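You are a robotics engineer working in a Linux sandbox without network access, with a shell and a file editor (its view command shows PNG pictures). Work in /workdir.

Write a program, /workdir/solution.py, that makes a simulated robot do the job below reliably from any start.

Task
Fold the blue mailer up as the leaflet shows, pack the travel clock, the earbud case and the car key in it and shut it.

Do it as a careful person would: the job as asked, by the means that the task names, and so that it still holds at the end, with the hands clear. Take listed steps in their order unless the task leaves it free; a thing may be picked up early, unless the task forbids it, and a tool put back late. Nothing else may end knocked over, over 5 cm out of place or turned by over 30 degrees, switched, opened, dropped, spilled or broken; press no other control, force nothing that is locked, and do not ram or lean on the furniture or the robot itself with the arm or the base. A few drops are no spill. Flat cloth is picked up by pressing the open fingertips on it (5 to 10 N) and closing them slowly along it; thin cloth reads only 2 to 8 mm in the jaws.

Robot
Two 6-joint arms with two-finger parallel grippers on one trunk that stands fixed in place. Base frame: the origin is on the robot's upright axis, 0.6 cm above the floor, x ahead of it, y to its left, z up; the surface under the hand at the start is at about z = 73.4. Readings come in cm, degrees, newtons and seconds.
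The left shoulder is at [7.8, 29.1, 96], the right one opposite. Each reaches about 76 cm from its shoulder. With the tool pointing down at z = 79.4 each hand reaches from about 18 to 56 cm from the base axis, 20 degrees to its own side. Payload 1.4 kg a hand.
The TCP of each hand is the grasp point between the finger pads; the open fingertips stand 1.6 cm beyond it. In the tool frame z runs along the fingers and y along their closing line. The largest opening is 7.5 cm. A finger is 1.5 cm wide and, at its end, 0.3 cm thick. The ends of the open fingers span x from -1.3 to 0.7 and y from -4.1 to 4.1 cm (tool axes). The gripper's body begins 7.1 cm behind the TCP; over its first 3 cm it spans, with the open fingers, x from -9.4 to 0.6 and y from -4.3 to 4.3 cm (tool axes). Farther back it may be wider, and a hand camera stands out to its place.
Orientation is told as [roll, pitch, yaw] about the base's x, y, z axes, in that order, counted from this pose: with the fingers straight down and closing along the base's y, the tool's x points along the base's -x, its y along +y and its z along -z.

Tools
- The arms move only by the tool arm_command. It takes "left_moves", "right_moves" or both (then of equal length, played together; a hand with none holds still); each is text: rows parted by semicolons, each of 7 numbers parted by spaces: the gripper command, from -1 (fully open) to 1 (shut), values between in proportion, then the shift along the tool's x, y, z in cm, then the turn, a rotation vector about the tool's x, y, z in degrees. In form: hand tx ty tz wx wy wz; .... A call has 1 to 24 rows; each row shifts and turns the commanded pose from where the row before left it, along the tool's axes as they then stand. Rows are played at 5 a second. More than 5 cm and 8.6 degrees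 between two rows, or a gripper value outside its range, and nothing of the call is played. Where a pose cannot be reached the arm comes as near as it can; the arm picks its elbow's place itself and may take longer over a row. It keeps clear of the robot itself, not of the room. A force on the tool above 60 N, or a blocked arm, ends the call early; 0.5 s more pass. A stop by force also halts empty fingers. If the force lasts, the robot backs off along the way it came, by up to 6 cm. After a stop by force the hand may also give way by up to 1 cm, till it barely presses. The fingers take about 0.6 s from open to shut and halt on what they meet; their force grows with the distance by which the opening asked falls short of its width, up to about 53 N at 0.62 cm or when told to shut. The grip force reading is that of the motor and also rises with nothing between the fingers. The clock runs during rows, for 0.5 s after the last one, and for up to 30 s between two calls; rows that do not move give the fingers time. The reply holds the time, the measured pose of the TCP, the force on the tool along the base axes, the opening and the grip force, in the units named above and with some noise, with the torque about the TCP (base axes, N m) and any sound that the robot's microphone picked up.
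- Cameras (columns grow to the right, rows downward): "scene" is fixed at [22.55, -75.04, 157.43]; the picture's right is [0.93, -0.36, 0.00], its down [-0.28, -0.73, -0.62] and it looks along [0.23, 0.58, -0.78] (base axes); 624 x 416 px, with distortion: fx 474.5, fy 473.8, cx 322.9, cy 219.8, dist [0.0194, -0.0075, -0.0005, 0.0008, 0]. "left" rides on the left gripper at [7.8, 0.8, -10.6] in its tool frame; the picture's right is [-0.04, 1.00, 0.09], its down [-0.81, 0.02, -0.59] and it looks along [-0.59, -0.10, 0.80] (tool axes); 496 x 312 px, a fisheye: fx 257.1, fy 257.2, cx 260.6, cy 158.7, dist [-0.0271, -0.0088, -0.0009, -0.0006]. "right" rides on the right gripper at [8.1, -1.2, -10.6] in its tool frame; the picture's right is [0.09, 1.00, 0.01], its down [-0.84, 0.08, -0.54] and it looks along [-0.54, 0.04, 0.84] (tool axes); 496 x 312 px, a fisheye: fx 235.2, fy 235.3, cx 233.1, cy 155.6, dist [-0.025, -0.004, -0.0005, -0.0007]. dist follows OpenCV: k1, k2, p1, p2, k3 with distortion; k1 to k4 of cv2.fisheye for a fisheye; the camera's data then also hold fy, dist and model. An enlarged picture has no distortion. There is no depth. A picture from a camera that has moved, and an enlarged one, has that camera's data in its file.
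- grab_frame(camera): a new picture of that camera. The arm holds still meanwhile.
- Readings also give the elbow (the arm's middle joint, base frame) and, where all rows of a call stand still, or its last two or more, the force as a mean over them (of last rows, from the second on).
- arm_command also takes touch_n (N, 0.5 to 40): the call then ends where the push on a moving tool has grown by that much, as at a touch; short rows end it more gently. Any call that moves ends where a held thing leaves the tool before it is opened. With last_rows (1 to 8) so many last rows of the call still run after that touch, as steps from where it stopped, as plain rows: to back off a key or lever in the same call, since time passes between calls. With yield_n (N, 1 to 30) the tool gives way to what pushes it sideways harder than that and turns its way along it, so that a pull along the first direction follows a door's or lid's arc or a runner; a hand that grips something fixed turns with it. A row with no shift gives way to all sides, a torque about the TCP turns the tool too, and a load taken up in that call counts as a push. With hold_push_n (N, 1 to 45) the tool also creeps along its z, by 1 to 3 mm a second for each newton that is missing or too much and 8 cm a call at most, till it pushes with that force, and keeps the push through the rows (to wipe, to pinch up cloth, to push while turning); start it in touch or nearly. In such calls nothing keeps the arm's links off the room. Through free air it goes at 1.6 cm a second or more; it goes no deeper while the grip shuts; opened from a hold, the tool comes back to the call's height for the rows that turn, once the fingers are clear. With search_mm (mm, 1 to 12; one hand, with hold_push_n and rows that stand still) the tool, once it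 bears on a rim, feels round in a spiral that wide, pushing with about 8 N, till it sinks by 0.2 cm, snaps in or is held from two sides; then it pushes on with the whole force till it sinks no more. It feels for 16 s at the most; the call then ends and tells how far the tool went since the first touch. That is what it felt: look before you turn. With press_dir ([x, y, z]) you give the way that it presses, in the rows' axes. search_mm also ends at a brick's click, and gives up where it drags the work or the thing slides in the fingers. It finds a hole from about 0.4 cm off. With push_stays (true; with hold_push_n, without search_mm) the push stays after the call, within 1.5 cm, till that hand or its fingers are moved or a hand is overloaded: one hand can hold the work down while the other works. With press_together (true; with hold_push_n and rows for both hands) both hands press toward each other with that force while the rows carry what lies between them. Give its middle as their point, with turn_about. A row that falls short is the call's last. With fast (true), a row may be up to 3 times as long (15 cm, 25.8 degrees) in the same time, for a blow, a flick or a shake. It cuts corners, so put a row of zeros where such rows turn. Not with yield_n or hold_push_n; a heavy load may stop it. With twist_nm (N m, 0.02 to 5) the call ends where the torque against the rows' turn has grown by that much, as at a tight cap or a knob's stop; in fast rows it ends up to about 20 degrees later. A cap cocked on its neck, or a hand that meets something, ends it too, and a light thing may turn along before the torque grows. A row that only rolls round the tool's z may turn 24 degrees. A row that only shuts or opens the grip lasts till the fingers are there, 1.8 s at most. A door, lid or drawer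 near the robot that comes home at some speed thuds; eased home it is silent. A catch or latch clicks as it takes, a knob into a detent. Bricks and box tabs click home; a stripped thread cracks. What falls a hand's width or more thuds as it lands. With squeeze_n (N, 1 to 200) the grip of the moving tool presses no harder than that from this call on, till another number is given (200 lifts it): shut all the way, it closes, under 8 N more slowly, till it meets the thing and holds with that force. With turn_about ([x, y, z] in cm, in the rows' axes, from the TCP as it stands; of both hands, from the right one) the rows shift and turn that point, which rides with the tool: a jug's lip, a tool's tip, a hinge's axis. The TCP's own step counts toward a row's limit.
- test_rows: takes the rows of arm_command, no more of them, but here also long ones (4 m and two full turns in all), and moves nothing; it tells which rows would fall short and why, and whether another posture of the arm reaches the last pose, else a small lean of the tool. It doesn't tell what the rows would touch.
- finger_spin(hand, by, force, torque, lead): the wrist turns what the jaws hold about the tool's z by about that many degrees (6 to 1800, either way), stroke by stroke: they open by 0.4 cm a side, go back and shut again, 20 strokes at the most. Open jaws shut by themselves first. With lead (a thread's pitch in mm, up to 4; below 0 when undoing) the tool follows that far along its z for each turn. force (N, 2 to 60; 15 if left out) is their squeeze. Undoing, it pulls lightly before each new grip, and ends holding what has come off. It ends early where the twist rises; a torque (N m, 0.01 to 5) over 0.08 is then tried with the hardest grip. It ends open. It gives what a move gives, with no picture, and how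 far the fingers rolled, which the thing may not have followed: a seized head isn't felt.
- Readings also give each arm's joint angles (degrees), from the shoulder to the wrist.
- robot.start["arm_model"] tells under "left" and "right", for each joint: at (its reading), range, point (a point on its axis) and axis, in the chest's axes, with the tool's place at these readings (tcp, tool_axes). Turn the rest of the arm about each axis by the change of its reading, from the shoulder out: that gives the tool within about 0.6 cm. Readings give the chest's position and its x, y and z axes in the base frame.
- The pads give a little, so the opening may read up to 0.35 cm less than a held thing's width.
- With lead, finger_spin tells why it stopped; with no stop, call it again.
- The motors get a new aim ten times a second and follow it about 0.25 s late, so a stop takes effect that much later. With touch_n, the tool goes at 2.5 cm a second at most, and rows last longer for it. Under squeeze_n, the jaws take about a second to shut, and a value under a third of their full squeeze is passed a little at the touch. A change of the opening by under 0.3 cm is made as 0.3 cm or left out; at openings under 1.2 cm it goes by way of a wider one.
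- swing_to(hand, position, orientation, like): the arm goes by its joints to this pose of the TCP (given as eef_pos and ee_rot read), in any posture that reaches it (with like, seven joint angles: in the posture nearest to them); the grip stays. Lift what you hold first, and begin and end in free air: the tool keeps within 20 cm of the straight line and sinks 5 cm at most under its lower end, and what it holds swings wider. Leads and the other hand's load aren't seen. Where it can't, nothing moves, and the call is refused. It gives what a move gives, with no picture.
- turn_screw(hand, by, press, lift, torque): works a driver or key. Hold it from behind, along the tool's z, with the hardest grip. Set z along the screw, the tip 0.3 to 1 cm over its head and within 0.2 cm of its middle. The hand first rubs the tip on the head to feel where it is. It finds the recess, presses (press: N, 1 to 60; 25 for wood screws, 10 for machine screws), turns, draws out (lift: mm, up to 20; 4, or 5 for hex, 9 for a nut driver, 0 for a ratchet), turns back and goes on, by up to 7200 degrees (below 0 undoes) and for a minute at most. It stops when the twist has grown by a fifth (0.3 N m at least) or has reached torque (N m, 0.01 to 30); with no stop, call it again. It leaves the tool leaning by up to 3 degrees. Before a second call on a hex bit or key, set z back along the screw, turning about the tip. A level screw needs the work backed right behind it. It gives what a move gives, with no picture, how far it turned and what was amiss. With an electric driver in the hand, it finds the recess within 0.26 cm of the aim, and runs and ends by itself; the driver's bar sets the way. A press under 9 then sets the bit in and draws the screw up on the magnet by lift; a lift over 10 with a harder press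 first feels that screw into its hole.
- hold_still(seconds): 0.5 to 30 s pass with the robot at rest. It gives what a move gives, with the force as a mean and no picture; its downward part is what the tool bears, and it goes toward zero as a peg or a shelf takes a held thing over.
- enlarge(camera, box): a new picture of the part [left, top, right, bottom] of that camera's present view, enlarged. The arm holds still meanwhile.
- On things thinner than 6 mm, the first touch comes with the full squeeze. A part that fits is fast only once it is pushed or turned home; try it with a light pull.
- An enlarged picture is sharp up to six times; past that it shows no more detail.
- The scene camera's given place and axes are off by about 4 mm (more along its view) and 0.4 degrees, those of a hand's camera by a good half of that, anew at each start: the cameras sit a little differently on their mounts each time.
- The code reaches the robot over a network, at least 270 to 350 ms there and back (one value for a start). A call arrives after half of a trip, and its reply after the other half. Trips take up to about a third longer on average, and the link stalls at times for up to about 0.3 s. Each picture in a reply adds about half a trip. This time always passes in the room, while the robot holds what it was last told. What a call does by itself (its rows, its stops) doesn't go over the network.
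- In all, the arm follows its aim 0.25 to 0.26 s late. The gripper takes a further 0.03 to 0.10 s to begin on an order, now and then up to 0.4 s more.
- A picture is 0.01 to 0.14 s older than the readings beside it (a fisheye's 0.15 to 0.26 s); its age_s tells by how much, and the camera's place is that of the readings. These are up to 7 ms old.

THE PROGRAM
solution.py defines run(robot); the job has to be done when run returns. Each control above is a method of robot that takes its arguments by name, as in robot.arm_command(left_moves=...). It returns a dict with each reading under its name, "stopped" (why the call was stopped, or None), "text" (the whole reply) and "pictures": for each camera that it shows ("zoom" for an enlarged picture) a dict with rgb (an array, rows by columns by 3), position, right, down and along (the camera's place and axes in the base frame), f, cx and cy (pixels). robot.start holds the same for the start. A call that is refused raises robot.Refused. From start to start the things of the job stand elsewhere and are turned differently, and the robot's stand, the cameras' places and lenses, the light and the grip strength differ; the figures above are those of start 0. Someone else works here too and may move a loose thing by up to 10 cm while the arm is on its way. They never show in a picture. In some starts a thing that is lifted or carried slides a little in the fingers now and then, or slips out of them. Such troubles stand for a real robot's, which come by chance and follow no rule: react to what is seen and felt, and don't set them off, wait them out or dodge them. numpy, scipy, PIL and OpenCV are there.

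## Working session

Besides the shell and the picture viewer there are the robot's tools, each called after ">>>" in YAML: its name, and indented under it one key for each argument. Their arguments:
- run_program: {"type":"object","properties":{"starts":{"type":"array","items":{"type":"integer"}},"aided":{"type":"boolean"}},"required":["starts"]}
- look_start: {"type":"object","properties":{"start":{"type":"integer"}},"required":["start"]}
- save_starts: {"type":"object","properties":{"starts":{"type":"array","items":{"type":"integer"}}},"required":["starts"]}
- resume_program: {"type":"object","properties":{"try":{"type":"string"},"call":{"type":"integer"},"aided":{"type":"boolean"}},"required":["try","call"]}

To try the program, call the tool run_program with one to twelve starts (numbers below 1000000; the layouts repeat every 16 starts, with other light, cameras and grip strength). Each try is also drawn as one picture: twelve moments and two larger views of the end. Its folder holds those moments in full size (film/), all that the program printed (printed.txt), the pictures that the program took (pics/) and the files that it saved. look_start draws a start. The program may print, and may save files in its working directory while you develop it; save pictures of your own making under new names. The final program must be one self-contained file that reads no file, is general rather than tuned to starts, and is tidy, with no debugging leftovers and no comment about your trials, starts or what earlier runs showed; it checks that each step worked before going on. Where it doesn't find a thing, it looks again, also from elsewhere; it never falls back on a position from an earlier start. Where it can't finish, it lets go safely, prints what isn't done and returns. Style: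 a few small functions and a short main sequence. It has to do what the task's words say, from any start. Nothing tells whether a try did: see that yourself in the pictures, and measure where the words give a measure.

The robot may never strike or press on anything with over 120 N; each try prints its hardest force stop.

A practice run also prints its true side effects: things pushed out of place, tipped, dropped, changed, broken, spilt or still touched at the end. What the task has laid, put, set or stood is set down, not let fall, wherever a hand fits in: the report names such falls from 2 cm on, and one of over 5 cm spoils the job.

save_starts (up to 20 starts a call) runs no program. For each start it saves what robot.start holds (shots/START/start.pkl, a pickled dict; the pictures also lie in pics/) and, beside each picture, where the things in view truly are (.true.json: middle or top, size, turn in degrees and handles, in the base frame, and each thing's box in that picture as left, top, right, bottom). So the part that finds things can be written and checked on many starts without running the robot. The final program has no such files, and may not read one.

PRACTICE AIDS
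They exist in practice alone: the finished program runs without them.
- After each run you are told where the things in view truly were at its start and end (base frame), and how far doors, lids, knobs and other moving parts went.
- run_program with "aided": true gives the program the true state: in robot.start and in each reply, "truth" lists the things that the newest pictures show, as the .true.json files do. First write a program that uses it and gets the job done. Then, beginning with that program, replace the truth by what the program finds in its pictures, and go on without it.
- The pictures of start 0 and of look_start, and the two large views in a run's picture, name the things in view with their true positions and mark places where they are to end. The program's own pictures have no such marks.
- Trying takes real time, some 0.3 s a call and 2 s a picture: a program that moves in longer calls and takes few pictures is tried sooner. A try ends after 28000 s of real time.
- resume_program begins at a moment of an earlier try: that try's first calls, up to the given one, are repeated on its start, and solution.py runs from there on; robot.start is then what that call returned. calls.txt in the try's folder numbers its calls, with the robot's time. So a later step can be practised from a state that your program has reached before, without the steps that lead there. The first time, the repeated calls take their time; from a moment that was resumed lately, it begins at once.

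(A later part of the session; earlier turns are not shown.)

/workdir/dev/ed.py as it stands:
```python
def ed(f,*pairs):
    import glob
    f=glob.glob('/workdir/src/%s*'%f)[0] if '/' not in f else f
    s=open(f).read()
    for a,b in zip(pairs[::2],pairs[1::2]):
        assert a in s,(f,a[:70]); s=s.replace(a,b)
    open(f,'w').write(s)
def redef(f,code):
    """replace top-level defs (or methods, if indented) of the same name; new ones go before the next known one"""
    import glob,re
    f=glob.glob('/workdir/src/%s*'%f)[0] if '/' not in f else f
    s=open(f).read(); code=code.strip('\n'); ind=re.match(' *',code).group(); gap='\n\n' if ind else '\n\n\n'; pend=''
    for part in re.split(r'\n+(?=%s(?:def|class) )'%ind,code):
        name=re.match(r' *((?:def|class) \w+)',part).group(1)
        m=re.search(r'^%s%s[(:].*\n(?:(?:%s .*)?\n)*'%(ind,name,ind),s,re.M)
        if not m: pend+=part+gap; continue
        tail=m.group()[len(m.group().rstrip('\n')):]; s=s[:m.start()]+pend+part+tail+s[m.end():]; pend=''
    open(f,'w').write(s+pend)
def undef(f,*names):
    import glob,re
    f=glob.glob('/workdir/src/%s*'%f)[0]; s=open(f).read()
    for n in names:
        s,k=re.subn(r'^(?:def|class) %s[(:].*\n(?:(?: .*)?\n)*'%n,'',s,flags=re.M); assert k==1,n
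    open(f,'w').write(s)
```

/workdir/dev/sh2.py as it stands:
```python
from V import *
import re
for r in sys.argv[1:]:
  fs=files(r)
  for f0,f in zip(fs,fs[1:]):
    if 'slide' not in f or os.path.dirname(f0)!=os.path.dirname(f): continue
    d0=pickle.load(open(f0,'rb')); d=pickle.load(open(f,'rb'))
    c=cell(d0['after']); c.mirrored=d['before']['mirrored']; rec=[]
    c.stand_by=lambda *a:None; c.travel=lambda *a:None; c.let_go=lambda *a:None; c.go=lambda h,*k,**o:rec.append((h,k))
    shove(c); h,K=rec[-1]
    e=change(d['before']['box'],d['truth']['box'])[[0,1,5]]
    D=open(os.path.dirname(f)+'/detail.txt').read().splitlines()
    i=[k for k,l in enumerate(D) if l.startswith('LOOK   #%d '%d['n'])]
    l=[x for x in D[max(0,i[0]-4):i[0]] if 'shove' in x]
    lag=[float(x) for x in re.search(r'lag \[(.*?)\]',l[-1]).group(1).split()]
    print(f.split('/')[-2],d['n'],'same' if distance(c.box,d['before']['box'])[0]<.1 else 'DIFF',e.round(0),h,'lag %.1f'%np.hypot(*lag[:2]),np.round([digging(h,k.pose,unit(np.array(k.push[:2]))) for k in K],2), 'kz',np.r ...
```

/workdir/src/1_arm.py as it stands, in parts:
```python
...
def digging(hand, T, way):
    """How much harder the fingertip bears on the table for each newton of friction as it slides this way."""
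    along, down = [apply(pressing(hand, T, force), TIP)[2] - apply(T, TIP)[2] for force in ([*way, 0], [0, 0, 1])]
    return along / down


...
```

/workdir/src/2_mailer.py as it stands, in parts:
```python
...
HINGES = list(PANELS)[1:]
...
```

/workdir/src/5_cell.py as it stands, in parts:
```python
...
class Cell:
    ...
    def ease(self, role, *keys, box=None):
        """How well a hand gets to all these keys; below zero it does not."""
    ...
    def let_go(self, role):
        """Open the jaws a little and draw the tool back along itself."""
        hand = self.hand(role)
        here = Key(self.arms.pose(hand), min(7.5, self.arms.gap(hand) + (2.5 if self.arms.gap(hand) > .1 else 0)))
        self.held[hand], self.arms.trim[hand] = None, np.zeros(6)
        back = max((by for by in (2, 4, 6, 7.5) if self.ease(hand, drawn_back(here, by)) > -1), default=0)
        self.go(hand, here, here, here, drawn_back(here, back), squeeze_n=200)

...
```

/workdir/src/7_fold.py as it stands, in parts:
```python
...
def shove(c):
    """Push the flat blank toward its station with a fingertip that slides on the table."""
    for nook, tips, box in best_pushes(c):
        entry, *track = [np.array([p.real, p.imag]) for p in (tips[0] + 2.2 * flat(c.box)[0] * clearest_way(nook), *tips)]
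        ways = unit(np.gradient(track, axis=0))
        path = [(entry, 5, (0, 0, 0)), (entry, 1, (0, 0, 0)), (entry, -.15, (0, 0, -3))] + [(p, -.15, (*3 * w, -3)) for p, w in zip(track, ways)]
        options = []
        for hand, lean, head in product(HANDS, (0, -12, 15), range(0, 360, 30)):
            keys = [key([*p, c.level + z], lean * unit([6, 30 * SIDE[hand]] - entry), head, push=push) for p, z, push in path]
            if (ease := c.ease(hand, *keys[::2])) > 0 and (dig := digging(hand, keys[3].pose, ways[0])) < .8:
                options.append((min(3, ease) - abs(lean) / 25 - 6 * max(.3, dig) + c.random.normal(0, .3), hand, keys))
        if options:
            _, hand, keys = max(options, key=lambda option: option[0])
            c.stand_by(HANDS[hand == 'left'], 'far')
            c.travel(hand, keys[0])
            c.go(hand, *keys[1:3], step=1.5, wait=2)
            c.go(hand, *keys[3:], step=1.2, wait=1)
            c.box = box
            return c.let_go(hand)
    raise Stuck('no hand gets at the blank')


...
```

```bash
cd /workdir/dev; python3 - <<'E'
from ed import *
ed('7_fold', """            if (ease := c.ease(hand, *keys[::2])) > 0 and (dig := digging(hand, keys[3].pose, ways[0])) < .8:
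                options.append((min(3, ease) - abs(lean) / 25 - 6 * max(.3, dig) + c.random.normal(0, .3), hand, keys))
""", """            if (ease := c.ease(hand, *keys[::2])) > 0 and (dig := abs(digging(hand, keys[5].pose, ways[2]))) < .8:
                options.append((min(3, ease) - abs(lean) / 25 - 6 * max(.3, dig) + c.random.normal(0, .3), hand, keys))
""", """            c.box = box
            return c.let_go(hand)""", """            c.box, c.angles = box, dict.fromkeys(HINGES, 0.)
            return c.let_go(hand)""")
E
OMP_NUM_THREADS=1 timeout 550 python3 sh2.py 093_start22 093_start28 093_start16 093_start18 093_start31 093_start21
```

```text
093_start22 266 same [ 0. -0.  2.] right lag 0.6 [-0.41 -0.33 -0.26 -0.21 -0.16 -0.13] kz [13.  8.]
093_start22 282 DIFF [ 15. -28.  63.] right lag 2.7 [-0.52 -0.37 -0.25 -0.16 -0.09 -0.05] kz [17.  8.]
093_start22 296 same [ 12.  -4. 115.] right lag 1.4 [0.21 0.26 0.25 0.25 0.24 0.28] kz [10. 10.]
093_start22 310 same [  9.  -0. 128.] right lag 0.8 [ 0.16  0.13  0.05 -0.02 -0.09 -0.11] kz [5. 4.]
093_start22 324 same [ 10.   7. 113.] right lag 1.0 [0.53 0.48 0.37 0.27 0.18 0.15] kz [7. 6.]
093_start22 338 same [ 10.   7. 126.] right lag 1.3 [0.31 0.3  0.25 0.2  0.15 0.12] kz [15.  8.]
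093_start22 352 same [  7.  11. 126.] left lag 1.7 [ 0.24  0.13 -0.06 -0.23 -0.36 -0.39] kz [10.  9.]
093_start22 366 same [  8.  11. 130.] right lag 1.4 [0.33 0.33 0.32 0.3  0.29 0.29] kz [15. 12.]
093_start28 209 same [ 0. -1. -1.] right lag 1.7 [-0.32 -0.3  -0.31 -0.32 -0.32 -0.31] kz [9. 8.]
093_start28 223 same [-1.  0. -3.] right lag 2.1 [-0.37 -0.25 -0.16 -0.08 -0.03 -0.01] kz [15.  8.]
093_start28 237 same [ 0. -1. -2.] right lag 2.7 [ 0.07  0.05  0.   -0.05 -0.09 -0.11] kz [4. 4.]
093_start28 251 same [-0.  0.  0.] right lag 2.3 [0.28 0.28 0.29 0.29 0.29 0.3 ] kz [8. 8.]
093_start16 153 same [-0. -1.  2.] right lag 1.4 [-0.27 -0.24 -0.22 -0.21 -0.19 -0.16] kz [6. 7.]
093_start16 167 DIFF [1. 0. 1.] left lag 3.0 [-0.72 -0.75 -0.76 -0.77 -0.78 -0.8 ] kz [7. 9.]
093_start18 191 same [ 1. -0. -1.] right lag 1.7 [-0.31 -0.3  -0.31 -0.32 -0.33 -0.32] kz [8. 7.]
093_start18 205 same [-0. -1. -1.] right lag 1.2 [0.02 0.02 0.03 0.03 0.04 0.04] kz [12. 11.]
093_start18 219 same [-0. -1. -2.] right lag 3.3 [0.35 0.38 0.42 0.46 0.5  0.51] kz [27. 21.]
093_start31 211 same [-1.  1. -3.] left lag 2.0 [-0.02 -0.03 -0.1  -0.16 -0.23 -0.25] kz [5. 6.]
093_start31 225 same [-0. -0.  0.] left lag 0.9 [ 0.01 -0.09 -0.3  -0.52 -0.72 -0.79] kz [14. 15.]
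093_start31 239 same [-2.  0. -4.] right lag 2.7 [0.25 0.28 0.31 0.33 0.35 0.34] kz [12.  8.]
093_start31 253 same [ 1. -0.  1.] left lag 0.5 [ 0.01 -0.07 -0.18 -0.29 -0.38 -0.41] kz [9. 9.]
093_start31 267 same [-0. -1. -0.] right lag 2.0 [-0.09 -0.08 -0.08 -0.08 -0.07 -0.07] kz [14. 12.]
093_start21 170 same [ 0.  0. -4.] left lag 0.7 [ 0.14  0.12  0.07  0.02 -0.03 -0.04] kz [13.  7.]
093_start21 184 same [1. 0. 2.] right lag 1.3 [ 0.32  0.27  0.16  0.04 -0.08 -0.15] kz [10. 10.]
093_start21 198 same [0. 0. 1.] left lag 1.7 [0.29 0.29 0.27 0.25 0.23 0.22] kz [7. 6.]
093_start21 212 same [-0. -1.  2.] left lag 1.6 [0.38 0.36 0.32 0.29 0.25 0.22] kz [9. 9.]
093_start21 226 same [ 1. -1.  3.] right lag 2.4 [-0.11 -0.1  -0.11 -0.11 -0.11 -0.11] kz [12. 12.]
093_start21 240 same [ 1. -1.  2.] right lag 2.4 [0.06 0.07 0.08 0.1  0.12 0.13] kz [11. 12.]
093_start21 254 same [ 0. -0. -2.] left lag 0.5 [0.47 0.46 0.44 0.42 0.4  0.38] kz [9. 9.]
```

```bash
cd /workdir; for s in 24 21; do echo == $s; sed -n '/STEP crease lids flap/,$p' runs/093_start$s/detail.txt | cut -c1-230 | sed 's/  */ /g'; done
```

```text
== 24
STEP crease lids flap~
#689 hold_front right tip [-5. -5.8 2.8] lag [ 1. 1.4 0.9 4.1 -1.4 0.8] F [-0.7, -0.5, 11.1] gap 0.23 
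#692 crease_flap r tip [ 5.5 7.1 20.2] lag [-0.1 0.2 -0.3 0. 0.3 0.3] F [2.0, 0.0, 0.2] gap 0.2 
#693 crease_flap r tip [ 5. 8.8 17.3] lag [-0.6 -0.2 0.8 -1.4 0.8 -1.7] F [-10.6, 4.6, 13.9] gap 0.26 
#694 crease_flap r tip [12.1 6.4 19.5] lag [ 0.1 -0.3 0. -0.3 0.3 0.5] F [-0.7, -0.4, 0.1] gap 3.04 
LOOK #702 (39.6 -0.6 -92) 
STEP shut lid~
#703 let_go right tip [-9.3 -5.6 8.9] lag [ 0.1 -0.1 -0. -0.2 -0.4 -0.3] F [-1.7, -1.1, 0.1] gap 2.71 
LOOK #712 (39.6 -0.5 -91) flap=50
#715 shut l tip [0.3 7. 2.6] lag [ 0. 0. -0.2 0.4 -0.3 -0. ] F [2.2, 0.6, -0.4] gap 0.0 | [-0.1 -0.1 0. -0.4] t0 B=89
#718 shut r tip [-0.2 -2.3 14.3] lag [ 0.3 -0.2 0.4 -0.9 -0.8 -0.3] F [1.2, 0.2, 1.9] gap 7.26 | [-0. -0.1 0. -0.1] t0 flap=64 lid=41
#720 shut r tip [ 0.1 -1.9 11.2] lag [-0.9 -0.4 -0.2 -1.2 2.9 -0.7] F [-3.8, 0.5, 2.2] gap 4.52 | [-0.1 0. 0. -0.7] t0 flap=116 lid=49
#722 shut l tip [0.3 6.9 2.7] lag [ 0.7 0. -0.1 -0. -1.8 -0.1] F [2.1, 0.2, -0.3] gap 0.0 | [-0.1 0. 0. -0.7] t0 flap=116 lid=49
#724 shut r tip [ 0.1 -1.4 11.4] lag [-1. -0.3 -0.2 -1. 3.1 -0.8] F [-3.3, 0.3, 2.2] gap 4.52 | [-0.1 0. 0. -0.7] t0 flap=122 lid=48
#726 shut r tip [-0.2 -1.7 8.9] lag [ 0.5 -0.3 0.9 -0.9 -1.4 0.3] F [-2.0, 1.2, 4.2] gap 5.18 | [-0.1 0. 0. -0.7] t0 flap=122 lid=51
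#728 shut r tip [-0.9 -1.8 9.5] lag [ 3.5 -0.8 2.2 -1.3 -10.3 1.2] F [-2.1, 5.5, 17.3] gap 7.1 | [-0. -0.1 0. -0. ] t0 flap=106 lid=41
#731 shut r tip [-0.6 -3.8 6.5] lag [ 2.7 -1.8 1.5 -3.9 -7. -0.7] F [1.8, -0.5, 6.7] gap 6.93 | [-0.2 -0.9 0. -0.6] t0 flap=97 F=87 fe-=90 lid=83
#733 shut r tip [ 0. -5.8 12. ] lag [-0.1 0.1 -0.3 0.5 0.7 -0.3] F [-0.2, 0.7, -1.3] gap 6.9 | [-0.2 -1.1 0. -0.8] t0 flap=96 lid=83
#735 shut l tip [-7.8 9.8 4.8] lag [ 0.3 -0.1 -0.4 -0.9 -0.6 -0.4] F [0.6, 0.3, -0.7] gap 0.0 | [-0.2 -1.1 0. -0.8] t0 flap=96 lid=83
LOOK #744 (38.5 -0.3 -92) flap=96 lid=83 ERR w-=100(92) ERR flap=88(96)
== 21
STEP crease lids flap
#739 hold_front left tip [-4.7 -6.2 2.8] lag [ 1.2 -1.7 1.3 -5. -2.6 -1.1] F [-0.3, 0.3, 17.1] gap 0.23 
#742 crease_flap r tip [ 5.3 8.8 20.3] lag [-0. -0. 0. 0. 0.5 -0.3] F [-1.5, 0.3, -0.2] gap 0.2 
#743 crease_flap r tip [ 5.1 8.9 17.5] lag [-0.5 0.1 0.9 1.2 -0.5 2. ] F [-6.1, -0.6, 7.6] gap 0.23 
#744 crease_flap r tip [12.3 6.4 19.4] lag [ 0.2 -0. -0.1 -0.4 0.1 -0.3] F [-1.1, 0.7, -0.1] gap 3.0 
LOOK #752 (40.2 0.4 -88) 
STEP shut lid
#753 let_go left tip [-9.1 -6. 8.8] lag [ 0.1 0.1 -0.2 0.1 -0. 0. ] F [-0.4, -1.1, -0.8] gap 2.71 
LOOK #762 (40.2 0.3 -89) flap=52
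#765 shut l tip [0.3 7. 2.8] lag [-0. 0.1 -0. -0.1 0. -0.2] F [2.6, 0.1, -0.8] gap 0.0 | [-0. -0.2 0. 0.2] t0 i-=97 t-=82
#768 shut r tip [-0.5 -2.4 14.3] lag [ 0.2 0.4 0.4 1.5 -0.2 0.3] F [-0.9, -0.1, 1.8] gap 7.26 | [-0.2 -1.4 0. -1.2] t0 B=91 flap=75 i-=97 lid=38 t-=82
#770 shut r tip [ 0.4 -1.9 11.1] lag [-1.1 -0. -0.3 0.4 3.1 0.4] F [-3.1, 0.5, 2.3] gap 4.59 | [0.3 0.6 0. 1.7] t0 B=91 flap=106 i-=97 lid=54 t-=82
#772 shut l tip [0.2 7.4 2.7] lag [ 1.1 0.1 -0.2 0.2 -3.2 0.9] F [5.9, -0.2, -0.4] gap 0.0 | [0.2 0.6 0. 2.2] t0 B=91 flap=107 i-=97 lid=53 t-=82
#774 shut r tip [ 0.3 -1.6 11.3] lag [-1.3 -0.3 -0.6 -0.1 3.7 0.2] F [-3.1, -0.3, 1.7] gap 4.59 | [0.2 0.6 0. 2.2] t0 B=91 flap=111 i-=97 lid=52 t-=82
#776 shut r tip [-0.2 -1.8 9. ] lag [ 0.4 0.1 0.5 0.8 -1.1 -0.1] F [-1.7, 0.8, 4.2] gap 5.02 | [0.1 0.3 0. 1.9] t0 B=91 flap=124 i-=97 lid=55 t-=82
#778 shut r tip [-0.3 -4.7 7.9] lag [ 0.8 0.2 0.3 0.9 -2.1 -0.3] F [-0.9, -1.1, 2.0] gap 6.96 | [ 0. -0.3 0. 1.7] t0 B=91 flap=100 i-=97 lid=77 t-=82
#780 shut r tip [ 0.1 -5.2 6.2] lag [ 1.2 0.8 0.8 2.2 -2.8 0.5] F [0.0, 1.3, 9.4] gap 6.96 | [ 0.3 -0.6 0. 1.7] t0 B=91 flap=88 i-=97 lid=91
#782 shut r tip [ 0.2 -5.6 12.1] lag [ 0.1 -0.2 -0.1 -0.3 -0.4 0. ] F [-1.2, -0.1, -0.4] gap 6.96 | [ 0.3 -0.6 0. 1.7] t0 B=91 flap=98 i-=97 lid=80 t-=82
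#784 shut l tip [-7.8 9.6 4.9] lag [ 0.1 0.1 -0.3 0.3 0.6 0. ] F [-0.8, -0.2, 0.0] gap 0.0 | [ 0.3 -0.6 0. 1.7] t0 B=91 flap=98 i-=97 lid=80 t-=82
LOOK #793 (39.7 -0.0 -87) flap=98 lid=80 ERR flap=89(98)
STEP shut lid
#796 shut l tip [0.4 6.9 2.9] lag [-0.1 -0.1 0.1 -0.1 0.4 -0.1] F [2.1, -0.1, -0.9] gap 0.0 | [-0. -0.2 0. 0.1] t0 B=91 i-=97 t-=82
#799 shut r tip [ 0.2 -5.5 6.1] lag [ 0.9 0.7 0.7 1.9 -1.9 0.4] F [-2.7, -1.5, 11.0] gap 7.23 | [-0.1 -0.1 0. 0. ] t0 flap=88 i-=97 lid=92
#801 shut r tip [ 0.1 -5.6 12. ] lag [ 0.1 -0.1 -0.2 -0.2 -0.3 0.1] F [-1.1, 0.2, -1.2] gap 7.26 | [-0.2 -0.1 0. 0.1] t0 flap=94 i-=97 lid=85 t-=82
#803 shut l tip [-7.8 9.6 5.2] lag [0.1 0.1 0. 0.4 0.5 0.1] F [2.6, -0.5, -1.8] gap 0.0 | [-0.2 -0.1 0. 0.1] t0 flap=94 i-=97 lid=85 t-=82
LOOK #812 (39.7 0.2 -87) flap=94 lid=85 ERR w+=100(92)
```

```bash
cd /workdir; for s in 16 18 19 20 ; do echo == $s; sed -n '/STEP shut lid/,$p' runs/093_start$s/detail.txt | sed 's/  */ /g' | sed -E 's/ (i|t|o)[+-]=[0-9]+//g; s/lag \[ ?([-0-9.]+ [-0-9.]+ [-0-9.]+) [^]]*\]/lag \1/' | cut -c1-200; done
```

```text
== 16
STEP shut lid
#665 let_go left tip [-9.3 -6.2 9. ] lag -0.1 0.1 -0.2 F [0.2, -0.8, -0.6] gap 2.73 
LOOK #674 (41.1 -0.1 -88) flap=52
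#677 shut l tip [0.3 7. 2.4] lag 0. -0. -0.4 F [3.2, 0.5, -1.7] gap 0.0 | [-0. -0.1 0. -0.4] t0 be-=90
#680 shut r tip [-0.5 -2.2 14.3] lag 0.4 0.5 0.5 F [1.0, 0.3, 1.5] gap 7.17 | [-0. 0. 0. -0.3] t0 B=91 be-=90 flap=65 lid=40
#682 shut r tip [-0.2 -1.6 11.4] lag -0.9 0.6 -0. F [-2.7, -0.1, 1.4] gap 4.55 | [ 0. 0.1 0. -0.2] t0 B=91 be-=90 flap=117 lid=46
#684 shut l tip [0.4 6.9 2.4] lag 0.7 -0. -0.4 F [2.9, -0.2, -1.0] gap 0.0 | [ 0. 0.1 0. -0.2] t0 B=91 be-=90 flap=117 lid=46
#686 shut r tip [-0.1 -1.3 11.5] lag -0.8 0.7 -0. F [-1.2, 1.0, 2.3] gap 4.55 | [ 0. 0.1 0. -0.2] t0 B=91 be-=90 flap=121 lid=42
#688 shut r tip [-0.3 -1.7 9.5] lag 0.6 0.8 1.3 F [0.7, 0.6, 3.4] gap 5.08 | [ 0. 0. 0. -0.2] t0 B=91 be-=90 flap=121 lid=48
#690 shut r tip [-0.8 -1.6 9.4] lag 3.8 0.9 1.8 F [0.7, -2.6, 11.8] gap 7.17 | [-0.1 -0.1 0. -0.5] t0 B=91 be-=90 flap=104 lid=39
#692 shut r tip [-1. -1.2 8. ] lag 5. 2. 2.5 F [1.9, -2.2, 16.5] gap 7.17 | [-0.1 -0.2 0. -0.8] t0 B=91 be-=90 flap=114 lid=44
#695 shut r tip [-0.1 -5.4 12.2] lag 0.2 0. -0.1 F [0.6, 1.4, 1.2] gap 7.03 | [ 0.7 -5.4 0. -1.1] t0 B=91 be-=90 flap=96 lid=22
#697 shut l tip [-7.7 9.8 4.7] lag 0.3 0. -0.5 F [2.6, 0.7, -2.1] gap 0.0 | [ 0.7 -5.4 0. -1.1] t0 B=91 be-=90 flap=95 lid=22
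LOOK #706 (36.5 -6.9 -82) flap=73 lid=20
STEP shut lid
#709 shut l tip [0.2 6.9 2.4] lag -0.2 0.1 -0.4 F [3.3, -0.5, -0.9] gap 0.0 | [-0. -0.1 0. -0.6] t0 be-=90
#712 shut r tip [-0.2 -2.4 12.6] lag -0.1 0.2 0.1 F [1.4, -0.8, 0.5] gap 6.33 | [ 0. -0.1 0. -0.8] t0 be-=90 flap=87 lid=42
#715 shut r tip [ 0. -0.8 11.7] lag -0.2 0.3 0.1 F [-1.6, -0.2, 0.0] gap 4.48 | [ 0.1 -0.4 0. -0.8] t0 B=91 be-=90 flap=130 lid=36
#717 shut l tip [0.2 6.5 2.4] lag 0.3 0.1 -0.4 F [2.5, 0.1, -0.2] gap 0.0 | [ 0.1 -0.4 0. -0.8] t0 B=91 be-=90 flap=130 lid=36
#719 shut r tip [ 0. -1. 11.7] lag 0.2 0.3 0.3 F [1.8, 1.1, 0.4] gap 4.48 | [ 0.2 -0.4 0. -0.9] t0 B=91 be-=90 flap=129 lid=36
#721 shut r tip [-0.2 -2.5 8.8] lag 0.6 0.4 0.8 F [-0.2, -1.7, 3.9] gap 5.14 | [ 0.2 -0.4 0. -0.9] t0 B=91 be-=90 flap=123 lid=54
#723 shut r tip [-0.2 -4.4 7.8] lag 1.1 0.3 0.3 F [-0.3, -1.4, 2.7] gap 7.03 | [ 0.2 -0.4 0. -0.9] t0 B=91 be-=90 flap=101 fe+=90 lid=75
#725 shut r tip [ 0. -4.8 6.1] lag 1.5 0.9 0.6 F [0.4, 1.7, 3.9] gap 7.03 | [ 0.2 -0.5 0. -0.8] t0 B=91 be-=90 flap=88 fe+=90 lid=91
#727 shut r tip [ 0.2 -5.6 12. ] lag 0.1 -0.2 -0.2 F [-1.0, -0.1, -0.7] gap 7.0 | [ 0.2 -0.5 0. -0.8] t0 B=91 be-=90 flap=88 lid=91
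#729 shut l tip [-7.7 9.4 4.8] lag -0.1 -0. -0.4 F [2.0, -1.4, -0.8] gap 0.0 | [ 0.2 -0.5 0. -0.8] t0 B=91 be-=90 flap=88 fe-=90 lid=91
LOOK #738 (36.0 -7.2 -82) flap=88 lid=91
== 18
STEP shut lid~
#722 let_go right tip [-9.2 -5.7 8.8] lag 0. -0. -0.2 F [-0.7, 0.4, -1.2] gap 2.72 
LOOK #731 (40.2 -0.6 -93) flap=48
#734 shut l tip [0.3 7. 2.6] lag -0. -0. -0.2 F [2.4, 1.6, -1.3] gap 0.0 | [-0.1 -0.1 0. 0.3] t0 B=89
#737 shut r tip [-0.3 -2.1 14.4] lag 0.5 -0.3 0.3 F [1.0, 0.0, 1.8] gap 7.19 | [-0.1 -0.1 0. 0.2] t0 flap=65 lid=41
#739 shut r tip [ 0.1 -2.1 11.1] lag -1.2 -0.3 -0.4 F [-2.1, -1.5, 3.1] gap 4.51 | [-0.1 -0.1 0. 0.2] t0 flap=116 lid=51
#741 shut l tip [0.3 6.8 2.6] lag 0.5 -0. -0.3 F [3.2, 0.1, -1.2] gap 0.0 | [-0.1 -0.1 0. 0.2] t0 flap=116 lid=51
#743 shut r tip [ 0.1 -1.3 11.4] lag -1.1 -0.2 -0.5 F [-3.7, -0.8, 4.1] gap 4.51 | [-0.1 -0.1 0. 0.2] t0 flap=127 lid=49
#745 shut r tip [-0.1 -1.4 9.2] lag 0.5 -0.3 0.8 F [-0.4, -0.3, 2.9] gap 5.19 | [-0.1 -0.1 0. 0.2] t0 flap=120 lid=48
#747 shut r tip [-0.7 -1.4 9.5] lag 3.9 -0.9 2.2 F [0.0, 4.0, 14.0] gap 6.96 | [-0.1 -0.1 0. 0.2] t0 flap=106 lid=37
#749 shut r tip [-0.7 -1.2 7.9] lag 5. -1.9 2.7 F [-0.7, 4.0, 20.7] gap 6.97 | [-0.1 -0.1 0. 0.2] t0 flap=114 lid=42
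#751 shut r tip [-0. -5. 12.2] lag 0.6 -0. -0. F [0.7, -0.7, -2.0] gap 6.86 | [-0.9 -4.2 0.6 1.5] t6 flap=109 lid=21
#753 shut l tip [-7.8 9.5 5. ] lag 0. -0.1 -0.2 F [2.1, 0.3, -1.1] gap 0.0 | [-1. -4.2 0.6 1.6] t6 flap=109 lid=21
LOOK #762 (35.6 1.3 -96) flap=75 lid=21
STEP shut lid~
#765 shut l tip [0.2 6.9 2.7] lag -0.1 -0.1 -0.1 F [1.5, 0.1, -0.6] gap 0.0 | [ 0.1 -0.1 0. -0. ] t0 
#768 shut r tip [-0.1 -2.4 12.4] lag -0.1 -0.1 0.1 F [0.6, -0.8, 0.9] gap 6.1 | [ 0.1 -0.1 0. -0.1] t0 flap=89 lid=43
#771 shut r tip [-0. -0.3 11.9] lag 0.5 -0.5 0.5 F [1.9, 0.0, -0.6] gap 4.37 | [-0.1 -0.2 0. 0.3] t0 flap=133 lid=30
#773 shut l tip [0.1 6.6 2.7] lag 0.4 -0.2 -0.1 F [-1.0, -0.8, 1.0] gap 0.0 | [-0.1 -0.2 0. 0.3] t0 flap=133 lid=30
#775 shut r tip [-0. -0.6 11.9] lag 1.1 -0.6 0.8 F [1.8, 0.0, 0.4] gap 4.41 | [-0.1 -0.4 0. 0.7] t0 flap=133 lid=30
#777 shut r tip [-0.2 -2.8 8.7] lag 0.9 -0.5 1.3 F [0.7, 0.2, 4.0] gap 5.18 | [-0.2 -0.6 0. 0.9] t0 flap=122 lid=54
#779 shut r tip [-0.3 -4.4 8. ] lag 1. -0.4 0.6 F [-1.0, 1.1, 4.3] gap 7.02 | [-0.2 -0.6 0. 0.9] t0 flap=103 fe-=90 lid=73
#781 shut r tip [-0.2 -4.8 6.2] lag 1.6 -1.2 0.8 F [2.3, -1.0, 3.3] gap 7.03 | [-0.2 -0.6 0. 0.9] t0 flap=88 fe-=90 lid=91
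#783 shut r tip [ 0.1 -5.5 12.1] lag 0.2 0.1 -0.1 F [0.0, 0.5, 0.0] gap 7.01 | [-0.2 -0.6 0. 0.9] t0 flap=88 lid=91
#785 shut l tip [-7.8 9.6 4.9] lag 0.1 -0.1 -0.3 F [0.9, -0.2, -0.6] gap 0.0 | [-0.2 -0.6 0. 0.9] t0 flap=88 lid=91
LOOK #794 (35.1 1.6 -95) flap=88 lid=91
== 19
STEP shut lid
#720 let_go left tip [-9.3 -5.9 8.8] lag -0.2 0. -0.2 F [0.6, -0.2, 0.7] gap 2.72 
LOOK #729 (39.9 0.2 -86) flap=51 ERR w-=100(92)
#732 shut l tip [0.3 7. 2.7] lag 0.1 0. -0.1 F [2.0, -0.1, -0.8] gap 0.0 | [-0. -0.1 0. 0.1] t0 
#735 shut r tip [-0.2 -2.3 14.2] lag 0.3 0.2 0.4 F [0.1, -0.5, 1.5] gap 7.19 | [-0. -0.1 0. 0. ] t0 flap=65 lid=42
#737 shut r tip [ 0.1 -1.9 11. ] lag -1. 0.3 -0.3 F [-2.6, 0.7, 3.3] gap 4.57 | [-0. 0. 0. -0.] t0 flap=116 lid=52
#739 shut l tip [0.3 6.9 2.8] lag 0.6 0.1 -0.1 F [0.5, 0.0, 0.9] gap 0.0 | [-0. 0. 0. 0.1] t0 flap=116 lid=52
#741 shut r tip [ 0.1 -1.5 11.3] lag -1.1 0.2 -0.5 F [-3.1, 0.7, 3.1] gap 4.56 | [-0. 0. 0. 0.1] t0 flap=122 lid=50
#743 shut r tip [-0.2 -1.5 9.3] lag 0.6 0.3 0.9 F [-1.0, -1.9, 3.9] gap 5.34 | [-0. 0. 0. -0.] t0 flap=119 lid=47
#745 shut r tip [-0.8 -1.4 9.4] lag 3.9 1. 2. F [-1.5, -3.1, 13.8] gap 7.1 | [-0.2 -0.1 0. -1.3] t0 flap=106 lid=38
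#747 shut r tip [-0.8 -1.2 7.8] lag 5. 2.1 2.7 F [-1.4, -2.4, 19.0] gap 7.11 | [-0.2 -0.1 0. -1.3] t0 flap=115 lid=43
#750 shut r tip [-0.1 -5.2 12.3] lag 0.4 0.1 0.1 F [1.7, 0.6, -0.7] gap 7.01 | [ 0.5 -4.5 0. -1.3] t0 flap=97 lid=26
#752 shut l tip [-7.7 9.8 5. ] lag 0.2 -0. -0.2 F [-0.4, 0.1, -0.1] gap 0.0 | [ 0.5 -4.6 0. -1.3] t0 flap=97 lid=26
LOOK #761 (35.9 -4.5 -84) flap=73 lid=22 ERR w-=100(92)
STEP shut lid
#764 shut l tip [0.2 7.1 2.5] lag 0.1 0.1 -0.3 F [2.7, -1.2, -1.0] gap 0.0 | [0.1 0. 0. 0. ] t0 fe-=90
#767 shut r tip [-0.1 -2.5 12.4] lag -0.1 0.1 0.1 F [0.6, -0.4, 1.4] gap 6.1 | [ 0.1 0. 0. -0.1] t0 flap=86 lid=45
#769 shut r tip [ 0.1 -1.4 11.3] lag -0.6 0.3 -0.2 F [-0.9, 2.0, 1.3] gap 4.55 | [0.1 0. 0. 0. ] t0 flap=121 lid=48
#771 shut l tip [0.2 6.9 2.5] lag 0.7 0.1 -0.4 F [3.3, 0.5, -0.8] gap 0.0 | [0.1 0. 0. 0. ] t0 flap=121 lid=48
#773 shut r tip [ 0.1 -1.4 11.4] lag -0.6 0.2 -0.3 F [-1.1, 1.0, 1.9] gap 4.55 | [0.1 0. 0. 0. ] t0 flap=121 lid=47
#775 shut r tip [-0.2 -2.5 8.4] lag 0.1 0.2 0.3 F [0.4, -0.9, 2.3] gap 5.2 | [0.1 0. 0. 0. ] t0 flap=122 lid=61
#777 shut r tip [-0.3 -4.4 7.9] lag 1. 0.3 0.5 F [0.3, -1.0, 3.3] gap 7.0 | [0.1 0. 0. 0. ] t0 flap=100 lid=77
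#779 shut r tip [-0.2 -4.8 6.2] lag 1.6 1.3 0.9 F [2.6, 2.5, 5.0] gap 7.01 | [ 0.1 0. 0. -0.1] t0 flap=88 lid=91
#781 shut r tip [-0. -5.7 12. ] lag 0. -0. -0.2 F [-1.0, 0.1, -1.5] gap 6.98 | [ 0.1 0. 0. -0.1] t0 flap=88 lid=91
#783 shut l tip [-7.8 9.8 4.8] lag 0.2 0.1 -0.4 F [0.7, 0.3, -0.8] gap 0.0 | [ 0.1 0. 0. -0.1] t0 flap=88 fe-=90 lid=91
LOOK #792 (35.9 -4.5 -84) flap=88 lid=91 ERR w-=100(92)
== 20
STEP shut lid~
#753 let_go right tip [-9.2 -6.1 8.8] lag 0.1 -0.1 -0.3 F [0.6, -0.3, -0.5] gap 2.72 
LOOK #762 (40.4 -0.3 -92) flap=51
#765 shut l tip [0.2 7. 2.7] lag -0.1 -0.1 -0.1 F [2.5, -0.2, -0.5] gap 0.0 | [-0. -0.1 0. -0. ] t0
#768 shut r tip [-0.4 -2.1 14.3] lag 0.5 -0.4 0.4 F [0.5, 0.2, 1.6] gap 7.2 | [-0. -0.1 0. 0. ] t0 B=91 flap=66 lid=41
#770 shut r tip [ 0.2 -1.9 11. ] lag -1. -0.3 -0.4 F [-1.9, -1.3, 2.9] gap 4.52 | [-0.2 0.3 0. -0.9] t0 B=91 flap=114 lid=51
#772 shut l tip [0.3 7.1 2.8] lag 0.8 -0.1 -0.1 F [4.7, -0.3, 0.0] gap 0.0 | [-0.2 0.3 0. -1.1] t0 B=91 flap=114 lid=51
#774 shut r tip [ 0.2 -1.4 11.3] lag -1. -0.1 -0.5 F [-3.5, 0.5, 1.9] gap 4.52 | [-0.2 0.3 0. -1.1] t0 B=91 flap=119 lid=49
#776 shut r tip [-0.2 -1.3 9.5] lag 0.9 -0.3 1.1 F [-0.6, 0.5, 4.6] gap 5.04 | [-0.2 0.2 0. -1.1] t0 B=91 flap=122 lid=47
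#778 shut r tip [-1.1 -1.3 9.4] lag 4. -1.1 2.1 F [0.5, 1.5, 12.0] gap 7.0 | [ 0.2 -0.1 0. 1.5] t0 B=91 flap=105 lid=36
#780 shut r tip [-1.1 -1.1 8. ] lag 5.2 -2.3 2.8 F [1.1, 1.9, 18.1] gap 7.0 | [ 0.2 -0.2 0. 1.5] t0 B=91 flap=115 lid=41
#782 shut r tip [-0. -5. 12.] lag 0.6 -0. -0.2 F [1.2, 0.1, -1.0] gap 6.88 | [-0.8 -5. 0. 2.1] t0 B=91 flap=99 lid=22
#784 shut l tip [-7.9 9.6 4.8] lag 0.1 -0.2 -0.4 F [3.4, -0.7, -0.9] gap 0.0 | [-0.8 -5.1 0. 2.1] t0 B=91 flap=98 lid=22
LOOK #793 (35.9 1.7 -94) flap=72 lid=21
STEP shut lid~
#796 shut l tip [0.2 7. 2.6] lag 0. -0.1 -0.2 F [2.5, 0.5, -0.6] gap 0.0 | [-0. -0. 0. 0.1] t0 be+=90
#799 shut r tip [-0.2 -2.3 12.6] lag 0.1 -0.1 0.2 F [0.5, -0.5, 1.7] gap 6.2 | [-0. -0. 0. 0.1] t0 flap=88 lid=42
#801 shut r tip [ 0.2 -1.3 11.3] lag -0.4 -0.2 -0.1 F [-0.6, -1.2, 2.3] gap 4.52 | [-0.1 0. 0. -0. ] t0 B=91 flap=123 lid=44
#803 shut l tip [0.3 6.9 2.6] lag 0.7 -0.1 -0.2 F [2.4, 0.6, -1.3] gap 0.0 | [-0.1 0. 0. -0. ] t0 B=91 flap=123 lid=44
#805 shut r tip [ 0.1 -1.4 11.4] lag -0.4 -0.1 -0.2 F [-0.7, -0.7, 1.7] gap 4.52 | [-0.1 0. 0. -0. ] t0 B=91 flap=123 lid=43
#807 shut r tip [-0.2 -2.2 8.7] lag 0.5 -0.3 0.6 F [-1.8, 1.4, 3.8] gap 5.2 | [-0.1 0. 0. -0. ] t0 B=91 flap=122 lid=55
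#809 shut r tip [-0.5 -4.3 8. ] lag 1.1 -0.5 0.6 F [1.0, 0.5, 2.3] gap 7.04 | [-0. -0.1 0. 0.1] t0 B=91 flap=101 lid=74
#811 shut r tip [-0. -5. 6.1] lag 1.5 -1.1 0.8 F [0.4, -1.1, 4.9] gap 7.04 | [-0.2 -0.4 0. -0.3] t0 B=91 flap=88 lid=91
#813 shut r tip [ 0.1 -5.5 12. ] lag 0.2 0.1 -0.2 F [-0.3, 0.3, -0.6] gap 7.02 | [-0.2 -0.4 0. -0.3] t0 B=91 flap=88 lid=91
#815 shut l tip [-7.9 9.6 5. ] lag 0.1 -0.2 -0.2 F [2.8, 0.0, -0.9] gap 0.0 | [-0.2 -0.4 0. -0.3] t0 B=91 flap=88 lid=91
LOOK #824 (35.6 1.9 -94) flap=88 lid=91
```

```bash
cd /workdir; for s in 23 26 28 30 31 ; do echo == $s; sed -n '/STEP shut lid/,$p' runs/093_start$s/detail.txt | grep -v "shut l\|let_go" | sed 's/  */ /g' | sed -E 's/ (i|t|o)[+-]=[0-9]+//g; s/lag \[ ?([-0-9.]+ [-0-9.]+ [-0-9.]+) [^]]*\]/lag \1/' | cut -c1-200; done; cat src/2_mailer.py
```

```text
== 23
LOOK #756 (41.3 0.7 -88) flap=51
#762 shut r tip [-0.3 -2.1 14.1] lag 0.5 0.3 0.2 F [0.7, -0.9, 2.4] gap 7.28 | [ 0.2 -0. 0. 0.2] t0 B=91 be+=90 flap=65 lid=41
#764 shut r tip [ 0.1 -1.8 11.1] lag -0.8 0.3 -0.3 F [-1.3, 1.4, 3.5] gap 4.47 | [0.2 0. 0. 0. ] t0 B=91 be+=90 flap=115 lid=50
#768 shut r tip [ 0.1 -1.4 11.3] lag -0.9 0.3 -0.5 F [-1.6, 0.8, 3.1] gap 4.47 | [0.2 0.1 0. 0.1] t0 B=91 be+=90 flap=120 lid=48
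#770 shut r tip [-0. -2.2 8.4] lag 0.1 0.1 0.1 F [-1.3, -0.4, 1.0] gap 5.1 | [ 0.3 -0. 0. 0. ] t0 B=91 flap=122 fe+=90 lid=59
#772 shut r tip [-0.3 -4.5 8. ] lag 1. 0.2 0.5 F [-1.2, -0.9, 2.1] gap 7.02 | [ 0.2 -0.1 0. 0. ] t0 B=91 be+=90 flap=101 fe+=90 lid=75
#774 shut r tip [-0. -4.9 6. ] lag 1.6 0.9 0.8 F [-0.4, -0.3, 2.8] gap 7.02 | [ 0.3 -0.2 0. -0.3] t0 B=91 flap=88 fe+=90 lid=91
#776 shut r tip [ 0.1 -5.3 11.9] lag 0.4 -0.1 -0.3 F [-0.5, -1.2, -0.8] gap 7.02 | [ 0.3 -0.2 0. -0.3] t0 B=91 be+=90 flap=88 lid=91
LOOK #787 (41.1 0.4 -89) flap=88 lid=91 ERR w-=108(92)
== 26
LOOK #716 (40.8 0.0 -90) flap=52 ERR w+=100(92)
#722 shut r tip [-0.3 -2.3 14.2] lag 0.2 -0.2 0.3 F [0.2, -0.3, 2.1] gap 7.2 | [ 0.4 -0.9 0. 0.9] t0 B=91 flap=74 lid=39
#724 shut r tip [ 0.4 -1.8 11. ] lag -1. -0. -0.4 F [-2.1, 0.2, 3.2] gap 4.54 | [ 0.2 0.6 0. -2.7] t0 B=91 flap=109 lid=53
#728 shut r tip [ 0.2 -1.3 11.4] lag -1. 0.2 -0.4 F [-3.9, 2.4, 2.2] gap 4.54 | [ 0.3 0.6 0. -2.5] t0 B=91 flap=115 lid=50
#730 shut r tip [-0.2 -2.6 8.2] lag -0.3 0. -0.2 F [-2.8, -0.3, 2.0] gap 5.14 | [ 0.7 0.6 0. -1.9] t0 B=91 flap=114 lid=73
#732 shut r tip [-0.4 -4.7 7.9] lag 0.8 -0.3 0.4 F [-1.6, -0.2, 1.9] gap 7.02 | [ 1.1 -0.2 0. -0.7] t0 B=91 flap=99 lid=78
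#734 shut r tip [-0.1 -5.1 6.1] lag 1.4 -1.1 0.8 F [-0.5, 1.2, 11.9] gap 7.02 | [ 1. -0.4 0. -0.9] t0 B=91 flap=88 lid=91
#736 shut r tip [ 0.1 -5.7 12.1] lag -0. 0.2 -0.1 F [-0.3, -0.6, -1.1] gap 7.02 | [ 1. -0.5 0. -0.7] t0 B=91 flap=88 lid=91
LOOK #747 (40.3 -1.0 -91) flap=88 lid=91
== 28
LOOK #762 (40.9 0.1 -88) flap=50 ERR w-=104(92)
#768 shut r tip [-0.4 -2.4 14.2] lag 0.1 0.4 0.3 F [-0.9, -2.2, 2.0] gap 7.19 | [ 0.1 -0.1 0. -0.1] t0 flap=60 lid=44
#770 shut r tip [ 0.4 -2.1 10.8] lag -1.2 0.1 -0.5 F [-2.5, 0.8, 3.3] gap 4.52 | [0.4 0.7 0. 1.6] t0 flap=105 fe+=90 lid=56
#774 shut r tip [ 0.4 -1.6 11.1] lag -1.4 -0.3 -0.9 F [-3.0, -0.5, 2.4] gap 4.52 | [0.5 0.8 0. 1.9] t0 flap=112 lid=54
#776 shut r tip [-0.1 -1.9 8.6] lag 0.1 -0. 0.1 F [-1.6, 0.2, 1.4] gap 5.16 | [0.4 0.7 0. 1.6] t0 flap=122 fe+=90 lid=60
#778 shut r tip [-0.3 -4.4 7.9] lag 1. 0.3 0.4 F [-0.8, -0.7, 2.4] gap 6.99 | [0.4 0.3 0. 1.4] t0 flap=99 fe+=90 lid=78
#780 shut r tip [-0.2 -4.9 6.2] lag 1.6 1.2 0.9 F [-1.5, -1.3, 9.4] gap 6.99 | [0.4 0.3 0. 1.4] t0 flap=88 fe+=90 lid=91
#782 shut r tip [-0. -5.6 11.9] lag 0.1 -0. -0.3 F [1.1, 0.6, -0.1] gap 6.99 | [0.4 0.3 0. 1.3] t0 flap=88 lid=91
LOOK #793 (41.4 -0.2 -87) flap=88 lid=91 ERR w-=104(92)
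== 30
LOOK #698 (40.8 0.2 -90) flap=50 ERR w-=102(92)
#704 shut r tip [-0.3 -2.2 14.2] lag 0.4 0.3 0.5 F [0.4, 0.4, 1.6] gap 7.2 | [ 0.1 -0. 0. 0.3] t0 flap=62 lid=43
#706 shut r tip [ 0.4 -2. 11. ] lag -1.1 0.2 -0.4 F [-2.3, 1.0, 3.2] gap 4.54 | [0.3 0.5 0. 2.2] t0 flap=109 lid=54
#710 shut r tip [ 0.4 -1.5 11.2] lag -1.2 -0.2 -0.6 F [-1.7, 0.4, 2.3] gap 4.54 | [0.3 0.5 0. 2. ] t0 flap=116 lid=52
#712 shut r tip [ 0.1 -2.4 8. ] lag -0.3 -0.2 -0.3 F [-1.6, -0.2, 2.3] gap 5.14 | [0.3 0.5 0. 2.3] t0 flap=118 lid=69
#714 shut r tip [-0.4 -4.7 7.9] lag 0.8 0.3 0.5 F [-0.9, -1.6, 2.8] gap 7.0 | [ 0.1 -0. 0. 1.6] t0 flap=100 lid=78
#716 shut r tip [-0.2 -5.1 6.2] lag 1.5 1.3 1. F [-1.0, 0.2, 11.1] gap 7.0 | [ 0.1 -0.1 0. 1.6] t0 flap=88 lid=91
#718 shut r tip [ 0.1 -5.6 12.1] lag 0.1 -0.1 -0.1 F [-1.1, 0.1, -1.7] gap 6.99 | [ 0.1 -0.1 0. 1.6] t0 flap=88 lid=91
LOOK #729 (40.7 -0.1 -89) flap=88 lid=91 ERR w-=102(92)
== 31
LOOK #889 (40.7 0.0 -89) flap=51
#895 shut r tip [-0.1 -2.3 14.3] lag 0.2 0.1 0.3 F [0.4, 1.1, 1.9] gap 7.19 | [ 0. -0.1 0. 0.4] t0 B=91 be-=90 flap=65 lid=41
#897 shut r tip [ 0.1 -1.8 11.2] lag -1.1 0.2 -0.3 F [-1.7, 0.4, 2.4] gap 4.53 | [ 0. -0.1 0. 0.1] t0 B=91 be-=90 flap=119 lid=50
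#901 shut r tip [ 0.1 -1.4 11.4] lag -1.1 0.2 -0.4 F [-2.9, -1.2, 2.5] gap 4.53 | [ 0. -0.1 0. 0.1] t0 B=91 be-=90 flap=124 lid=48
#903 shut r tip [ 0. -2.5 8.2] lag -0.2 0.1 -0.1 F [-1.9, -0.8, 2.0] gap 5.13 | [ 0. -0.1 0. 0.3] t0 B=91 be-=90 flap=123 lid=66
#905 shut r tip [-0.1 -4.7 7.8] lag 0.8 0.1 0.3 F [1.4, -0.6, 2.2] gap 6.97 | [-0.1 -0.3 0. 0.1] t0 B=91 be-=90 flap=100 lid=78
#907 shut r tip [-0.1 -4.9 6.1] lag 1.4 0.9 0.7 F [-0.4, -0.6, 10.9] gap 6.95 | [-0.1 -0.3 0. 0.1] t0 B=91 be-=90 flap=88 lid=91
#909 shut r tip [ 0.2 -5.6 12. ] lag 0.1 -0.2 -0.2 F [-0.4, -0.5, -2.0] gap 6.95 | [-0.1 -0.3 0. 0.1] t0 B=91 be-=90 flap=88 lid=91
LOOK #920 (40.4 0.0 -88) flap=88 lid=91
# ---------------------------------------------------------------- the mailer's model

Panel = namedtuple('Panel', 'parent pivot axis corners')


def cut_blank():
    """The panels of the flat blank. The names of the paired ones end in + or -, after the sign of their u."""
    def both(half):
        return np.array(half + [(-u, v) for u, v in half[::-1]])

    panels = {'base': Panel(None, (0, 0), (0, 0), both([(9.83, -5.9), (9.83, 5.9)])),
              'front': Panel('base', (0, -5.9), (-1, 0), both([(9.48, -12.19), (9.48, -5.9)])),
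              'back': Panel('base', (0, 5.9), (1, 0), both([(9.48, 5.9), (9.48, 12.21)])),
              'lid': Panel('back', (0, 12.21), (1, 0), both([(8.72, 12.21), (8.72, 23.67)])),
              'flap': Panel('lid', (0, 23.67), (1, 0), both([(8.26, 23.67), (8.26, 27.3), (7.97, 28.35), (7.1, 29.18), (6.05, 29.43)]))}
    ear = np.array([(9.48, 6.24), (14.6, 6.24), (15.03, 6.66), (15.03, 10.44), (12.5, 11.84), (9.48, 12)])
    wing = [(8.69, 12.54), (9.6, 12.67), (10.6, 13.08), (11.7, 13.95), (13, 15.45), (14.14, 17.38), (14.14, 21.15), (8.69, 23.03)]
    for sign, s in (('+', 1), ('-', -1)):
        for name, parent, corners in (
                ('front ear', 'front', ear[::-1] * [1, -1]), ('back ear', 'back', ear), ('wing', 'lid', wing),
                ('outer', 'base', [(9.83, -6.06), (16.12, -6.06), (16.12, 6.06), (9.83, 6.06)]),
                ('top', 'outer' + sign, [(16.12, -5.66), (16.82, -5.63), (16.82, 5.63), (16.12, 5.66)]),
                ('inner', 'top' + sign, [(16.82, -5.63), (22.96, -5.32), (22.96, 5.32), (16.82, 5.63)])):
            panels[name + sign] = Panel(parent, (s * corners[0][0], 0), (0, -s), (np.array(corners) * [s, 1])[::s])
    return panels


def rim_of(corners, spacing):
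    """Points along a polygon, each with its outward normal."""
    points, normals = [], []
    for a, b in zip(corners, np.roll(corners, -1, 0)):
        count = max(1, round(np.linalg.norm(b - a) / spacing))
        points += [[*(a + (b - a) * (i + .5) / count), 0] for i in range(count)]
        normals += [unit([b[1] - a[1], a[0] - b[0], 0])] * count
    return np.array(points), np.array(normals)


def outside(corners, points):
    """How far points lie outside a convex polygon; negative within it."""
    normals = unit((np.roll(corners, -1, 0) - corners)[:, ::-1] * [1, -1])
    return (points[..., :2] @ normals.T - (corners * normals).sum(1)).max(-1)


def outline_of(panels):
    points, normals = map(np.vstack, zip(*[rim_of(p.corners, .4) for p in panels]))
    free = np.min([outside(p.corners, points + d * normals) for p in panels for d in (.2, .9)], 0) > .1
    return points[free], normals[free]


def fill_of(corners):
    grid = np.array(list(product(range(-23, 24), range(-12, 30), [0])))
    return np.vstack([grid[outside(corners, grid) < -.3], rim_of(corners, 1)[0]])


def turn_of(panel):
    """The parts of a hinge's turn that go with 1, with its angle's cosine and with its sine."""
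    none, quarter, half = [about([*panel.pivot, 0], np.array([*panel.axis, 0]) * angle) for angle in (0, 90, 180)]
    return np.dstack([none + half, none - half, 2 * quarter - none - half]) / 2


PANELS = cut_blank()
HINGES = list(PANELS)[1:]
TURNS = {name: turn_of(PANELS[name]) for name in HINGES}
OUTLINE, OUTWARD = outline_of(PANELS.values())
FILL = {name: fill_of(p.corners) for name, p in PANELS.items()}


def folded(angles):
    """Where the angles of the hinges, in their order, take the panels."""
    frames = {'base': np.eye(4)}
    for name, angle in zip(HINGES, np.radians(angles)):
        frames[name] = frames[PANELS[name].parent] @ (TURNS[name] @ [1, np.cos(angle), np.sin(angle)])
    return np.array(list(frames.values()))


def fold(name, angles):
    return folded([angles.get(hinge, 0) for hinge in HINGES])[list(PANELS).index(name)]


def spot(name, angles, *point):
    """A point of the flat blank after folding; angles lists those of the hinges from the base out to its panel."""
    chain = [name]
    while len(chain) < len(angles):
        chain.insert(0, PANELS[chain[0]].parent)
    return apply(fold(name, dict(zip(chain, angles))), point)
```

```bash
cd /workdir/dev; cat pm.py; python3 pm.py w660 093_start19 736 738 742 744 746 748
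```

```text
"""pm.py run n n ... : montage of the run's own pictures by call number"""
import sys,glob,cv2,numpy as np
from PIL import Image
OFF=1; ims=[]; run=None; W=520; cols=4
for a in sys.argv[1:]:
    if '_' in a: run=a; continue
    if a[0]=='w': W=int(a[1:]); cols=2000//W; continue
    C=[int(l.split()[0]) for l in open('/workdir/runs/%s/calls.txt'%run) if l.split()[-1] in('enlarge','grab_frame')]; F=sorted(glob.glob('/workdir/runs/%s/pics/*.png'%run),key=lambda f:int(f.split('/')[-1].split('_')[0])); f=F[C.index(int(a))-len(C)]; i=np.array(Image.open(f).convert('RGB')); s=min(W/i.shape[1],W*.72/i.shape[0])
    ims.append(cv2.putText(np.uint8(255*(cv2.resize(i,None,fx=s,fy=s,interpolation=cv2.INTER_AREA)/255)**.75),a,(2,14),0,.5,(255,255,0)))
H=max(i.shape[0] for i in ims); cols=min(cols,len(ims)); O=np.zeros((H*-(-len(ims)//cols),W*cols,3),'u1')
for k,i in enumerate(ims): O[k//cols*H:,k%cols*W:][:i.shape[0],:i.shape[1]]=i
Image.fromarray(O).save('/workdir/pics/a.png')Traceback (most recent call last):
  File "/workdir/dev/pm.py", line 8, in <module>
    C=[int(l.split()[0]) for l in open('/workdir/runs/%s/calls.txt'%run) if l.split()[-1] in('enlarge','grab_frame')]; F=sorted(glob.glob('/workdir/runs/%s/pics/*.png'%run),key=lambda f:int(f.split('/')[-1].split('_')[0])); f=F[C.index(int(a))-len(C)]; i=np.array(Image.open(f).convert('RGB')); s=min(W/i.shape[1],W*.72/i.shape[0])
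                                                                                                                                                                                                                                    ~~~~~~~^^^^^^^^
ValueError: 736 is not in list
```

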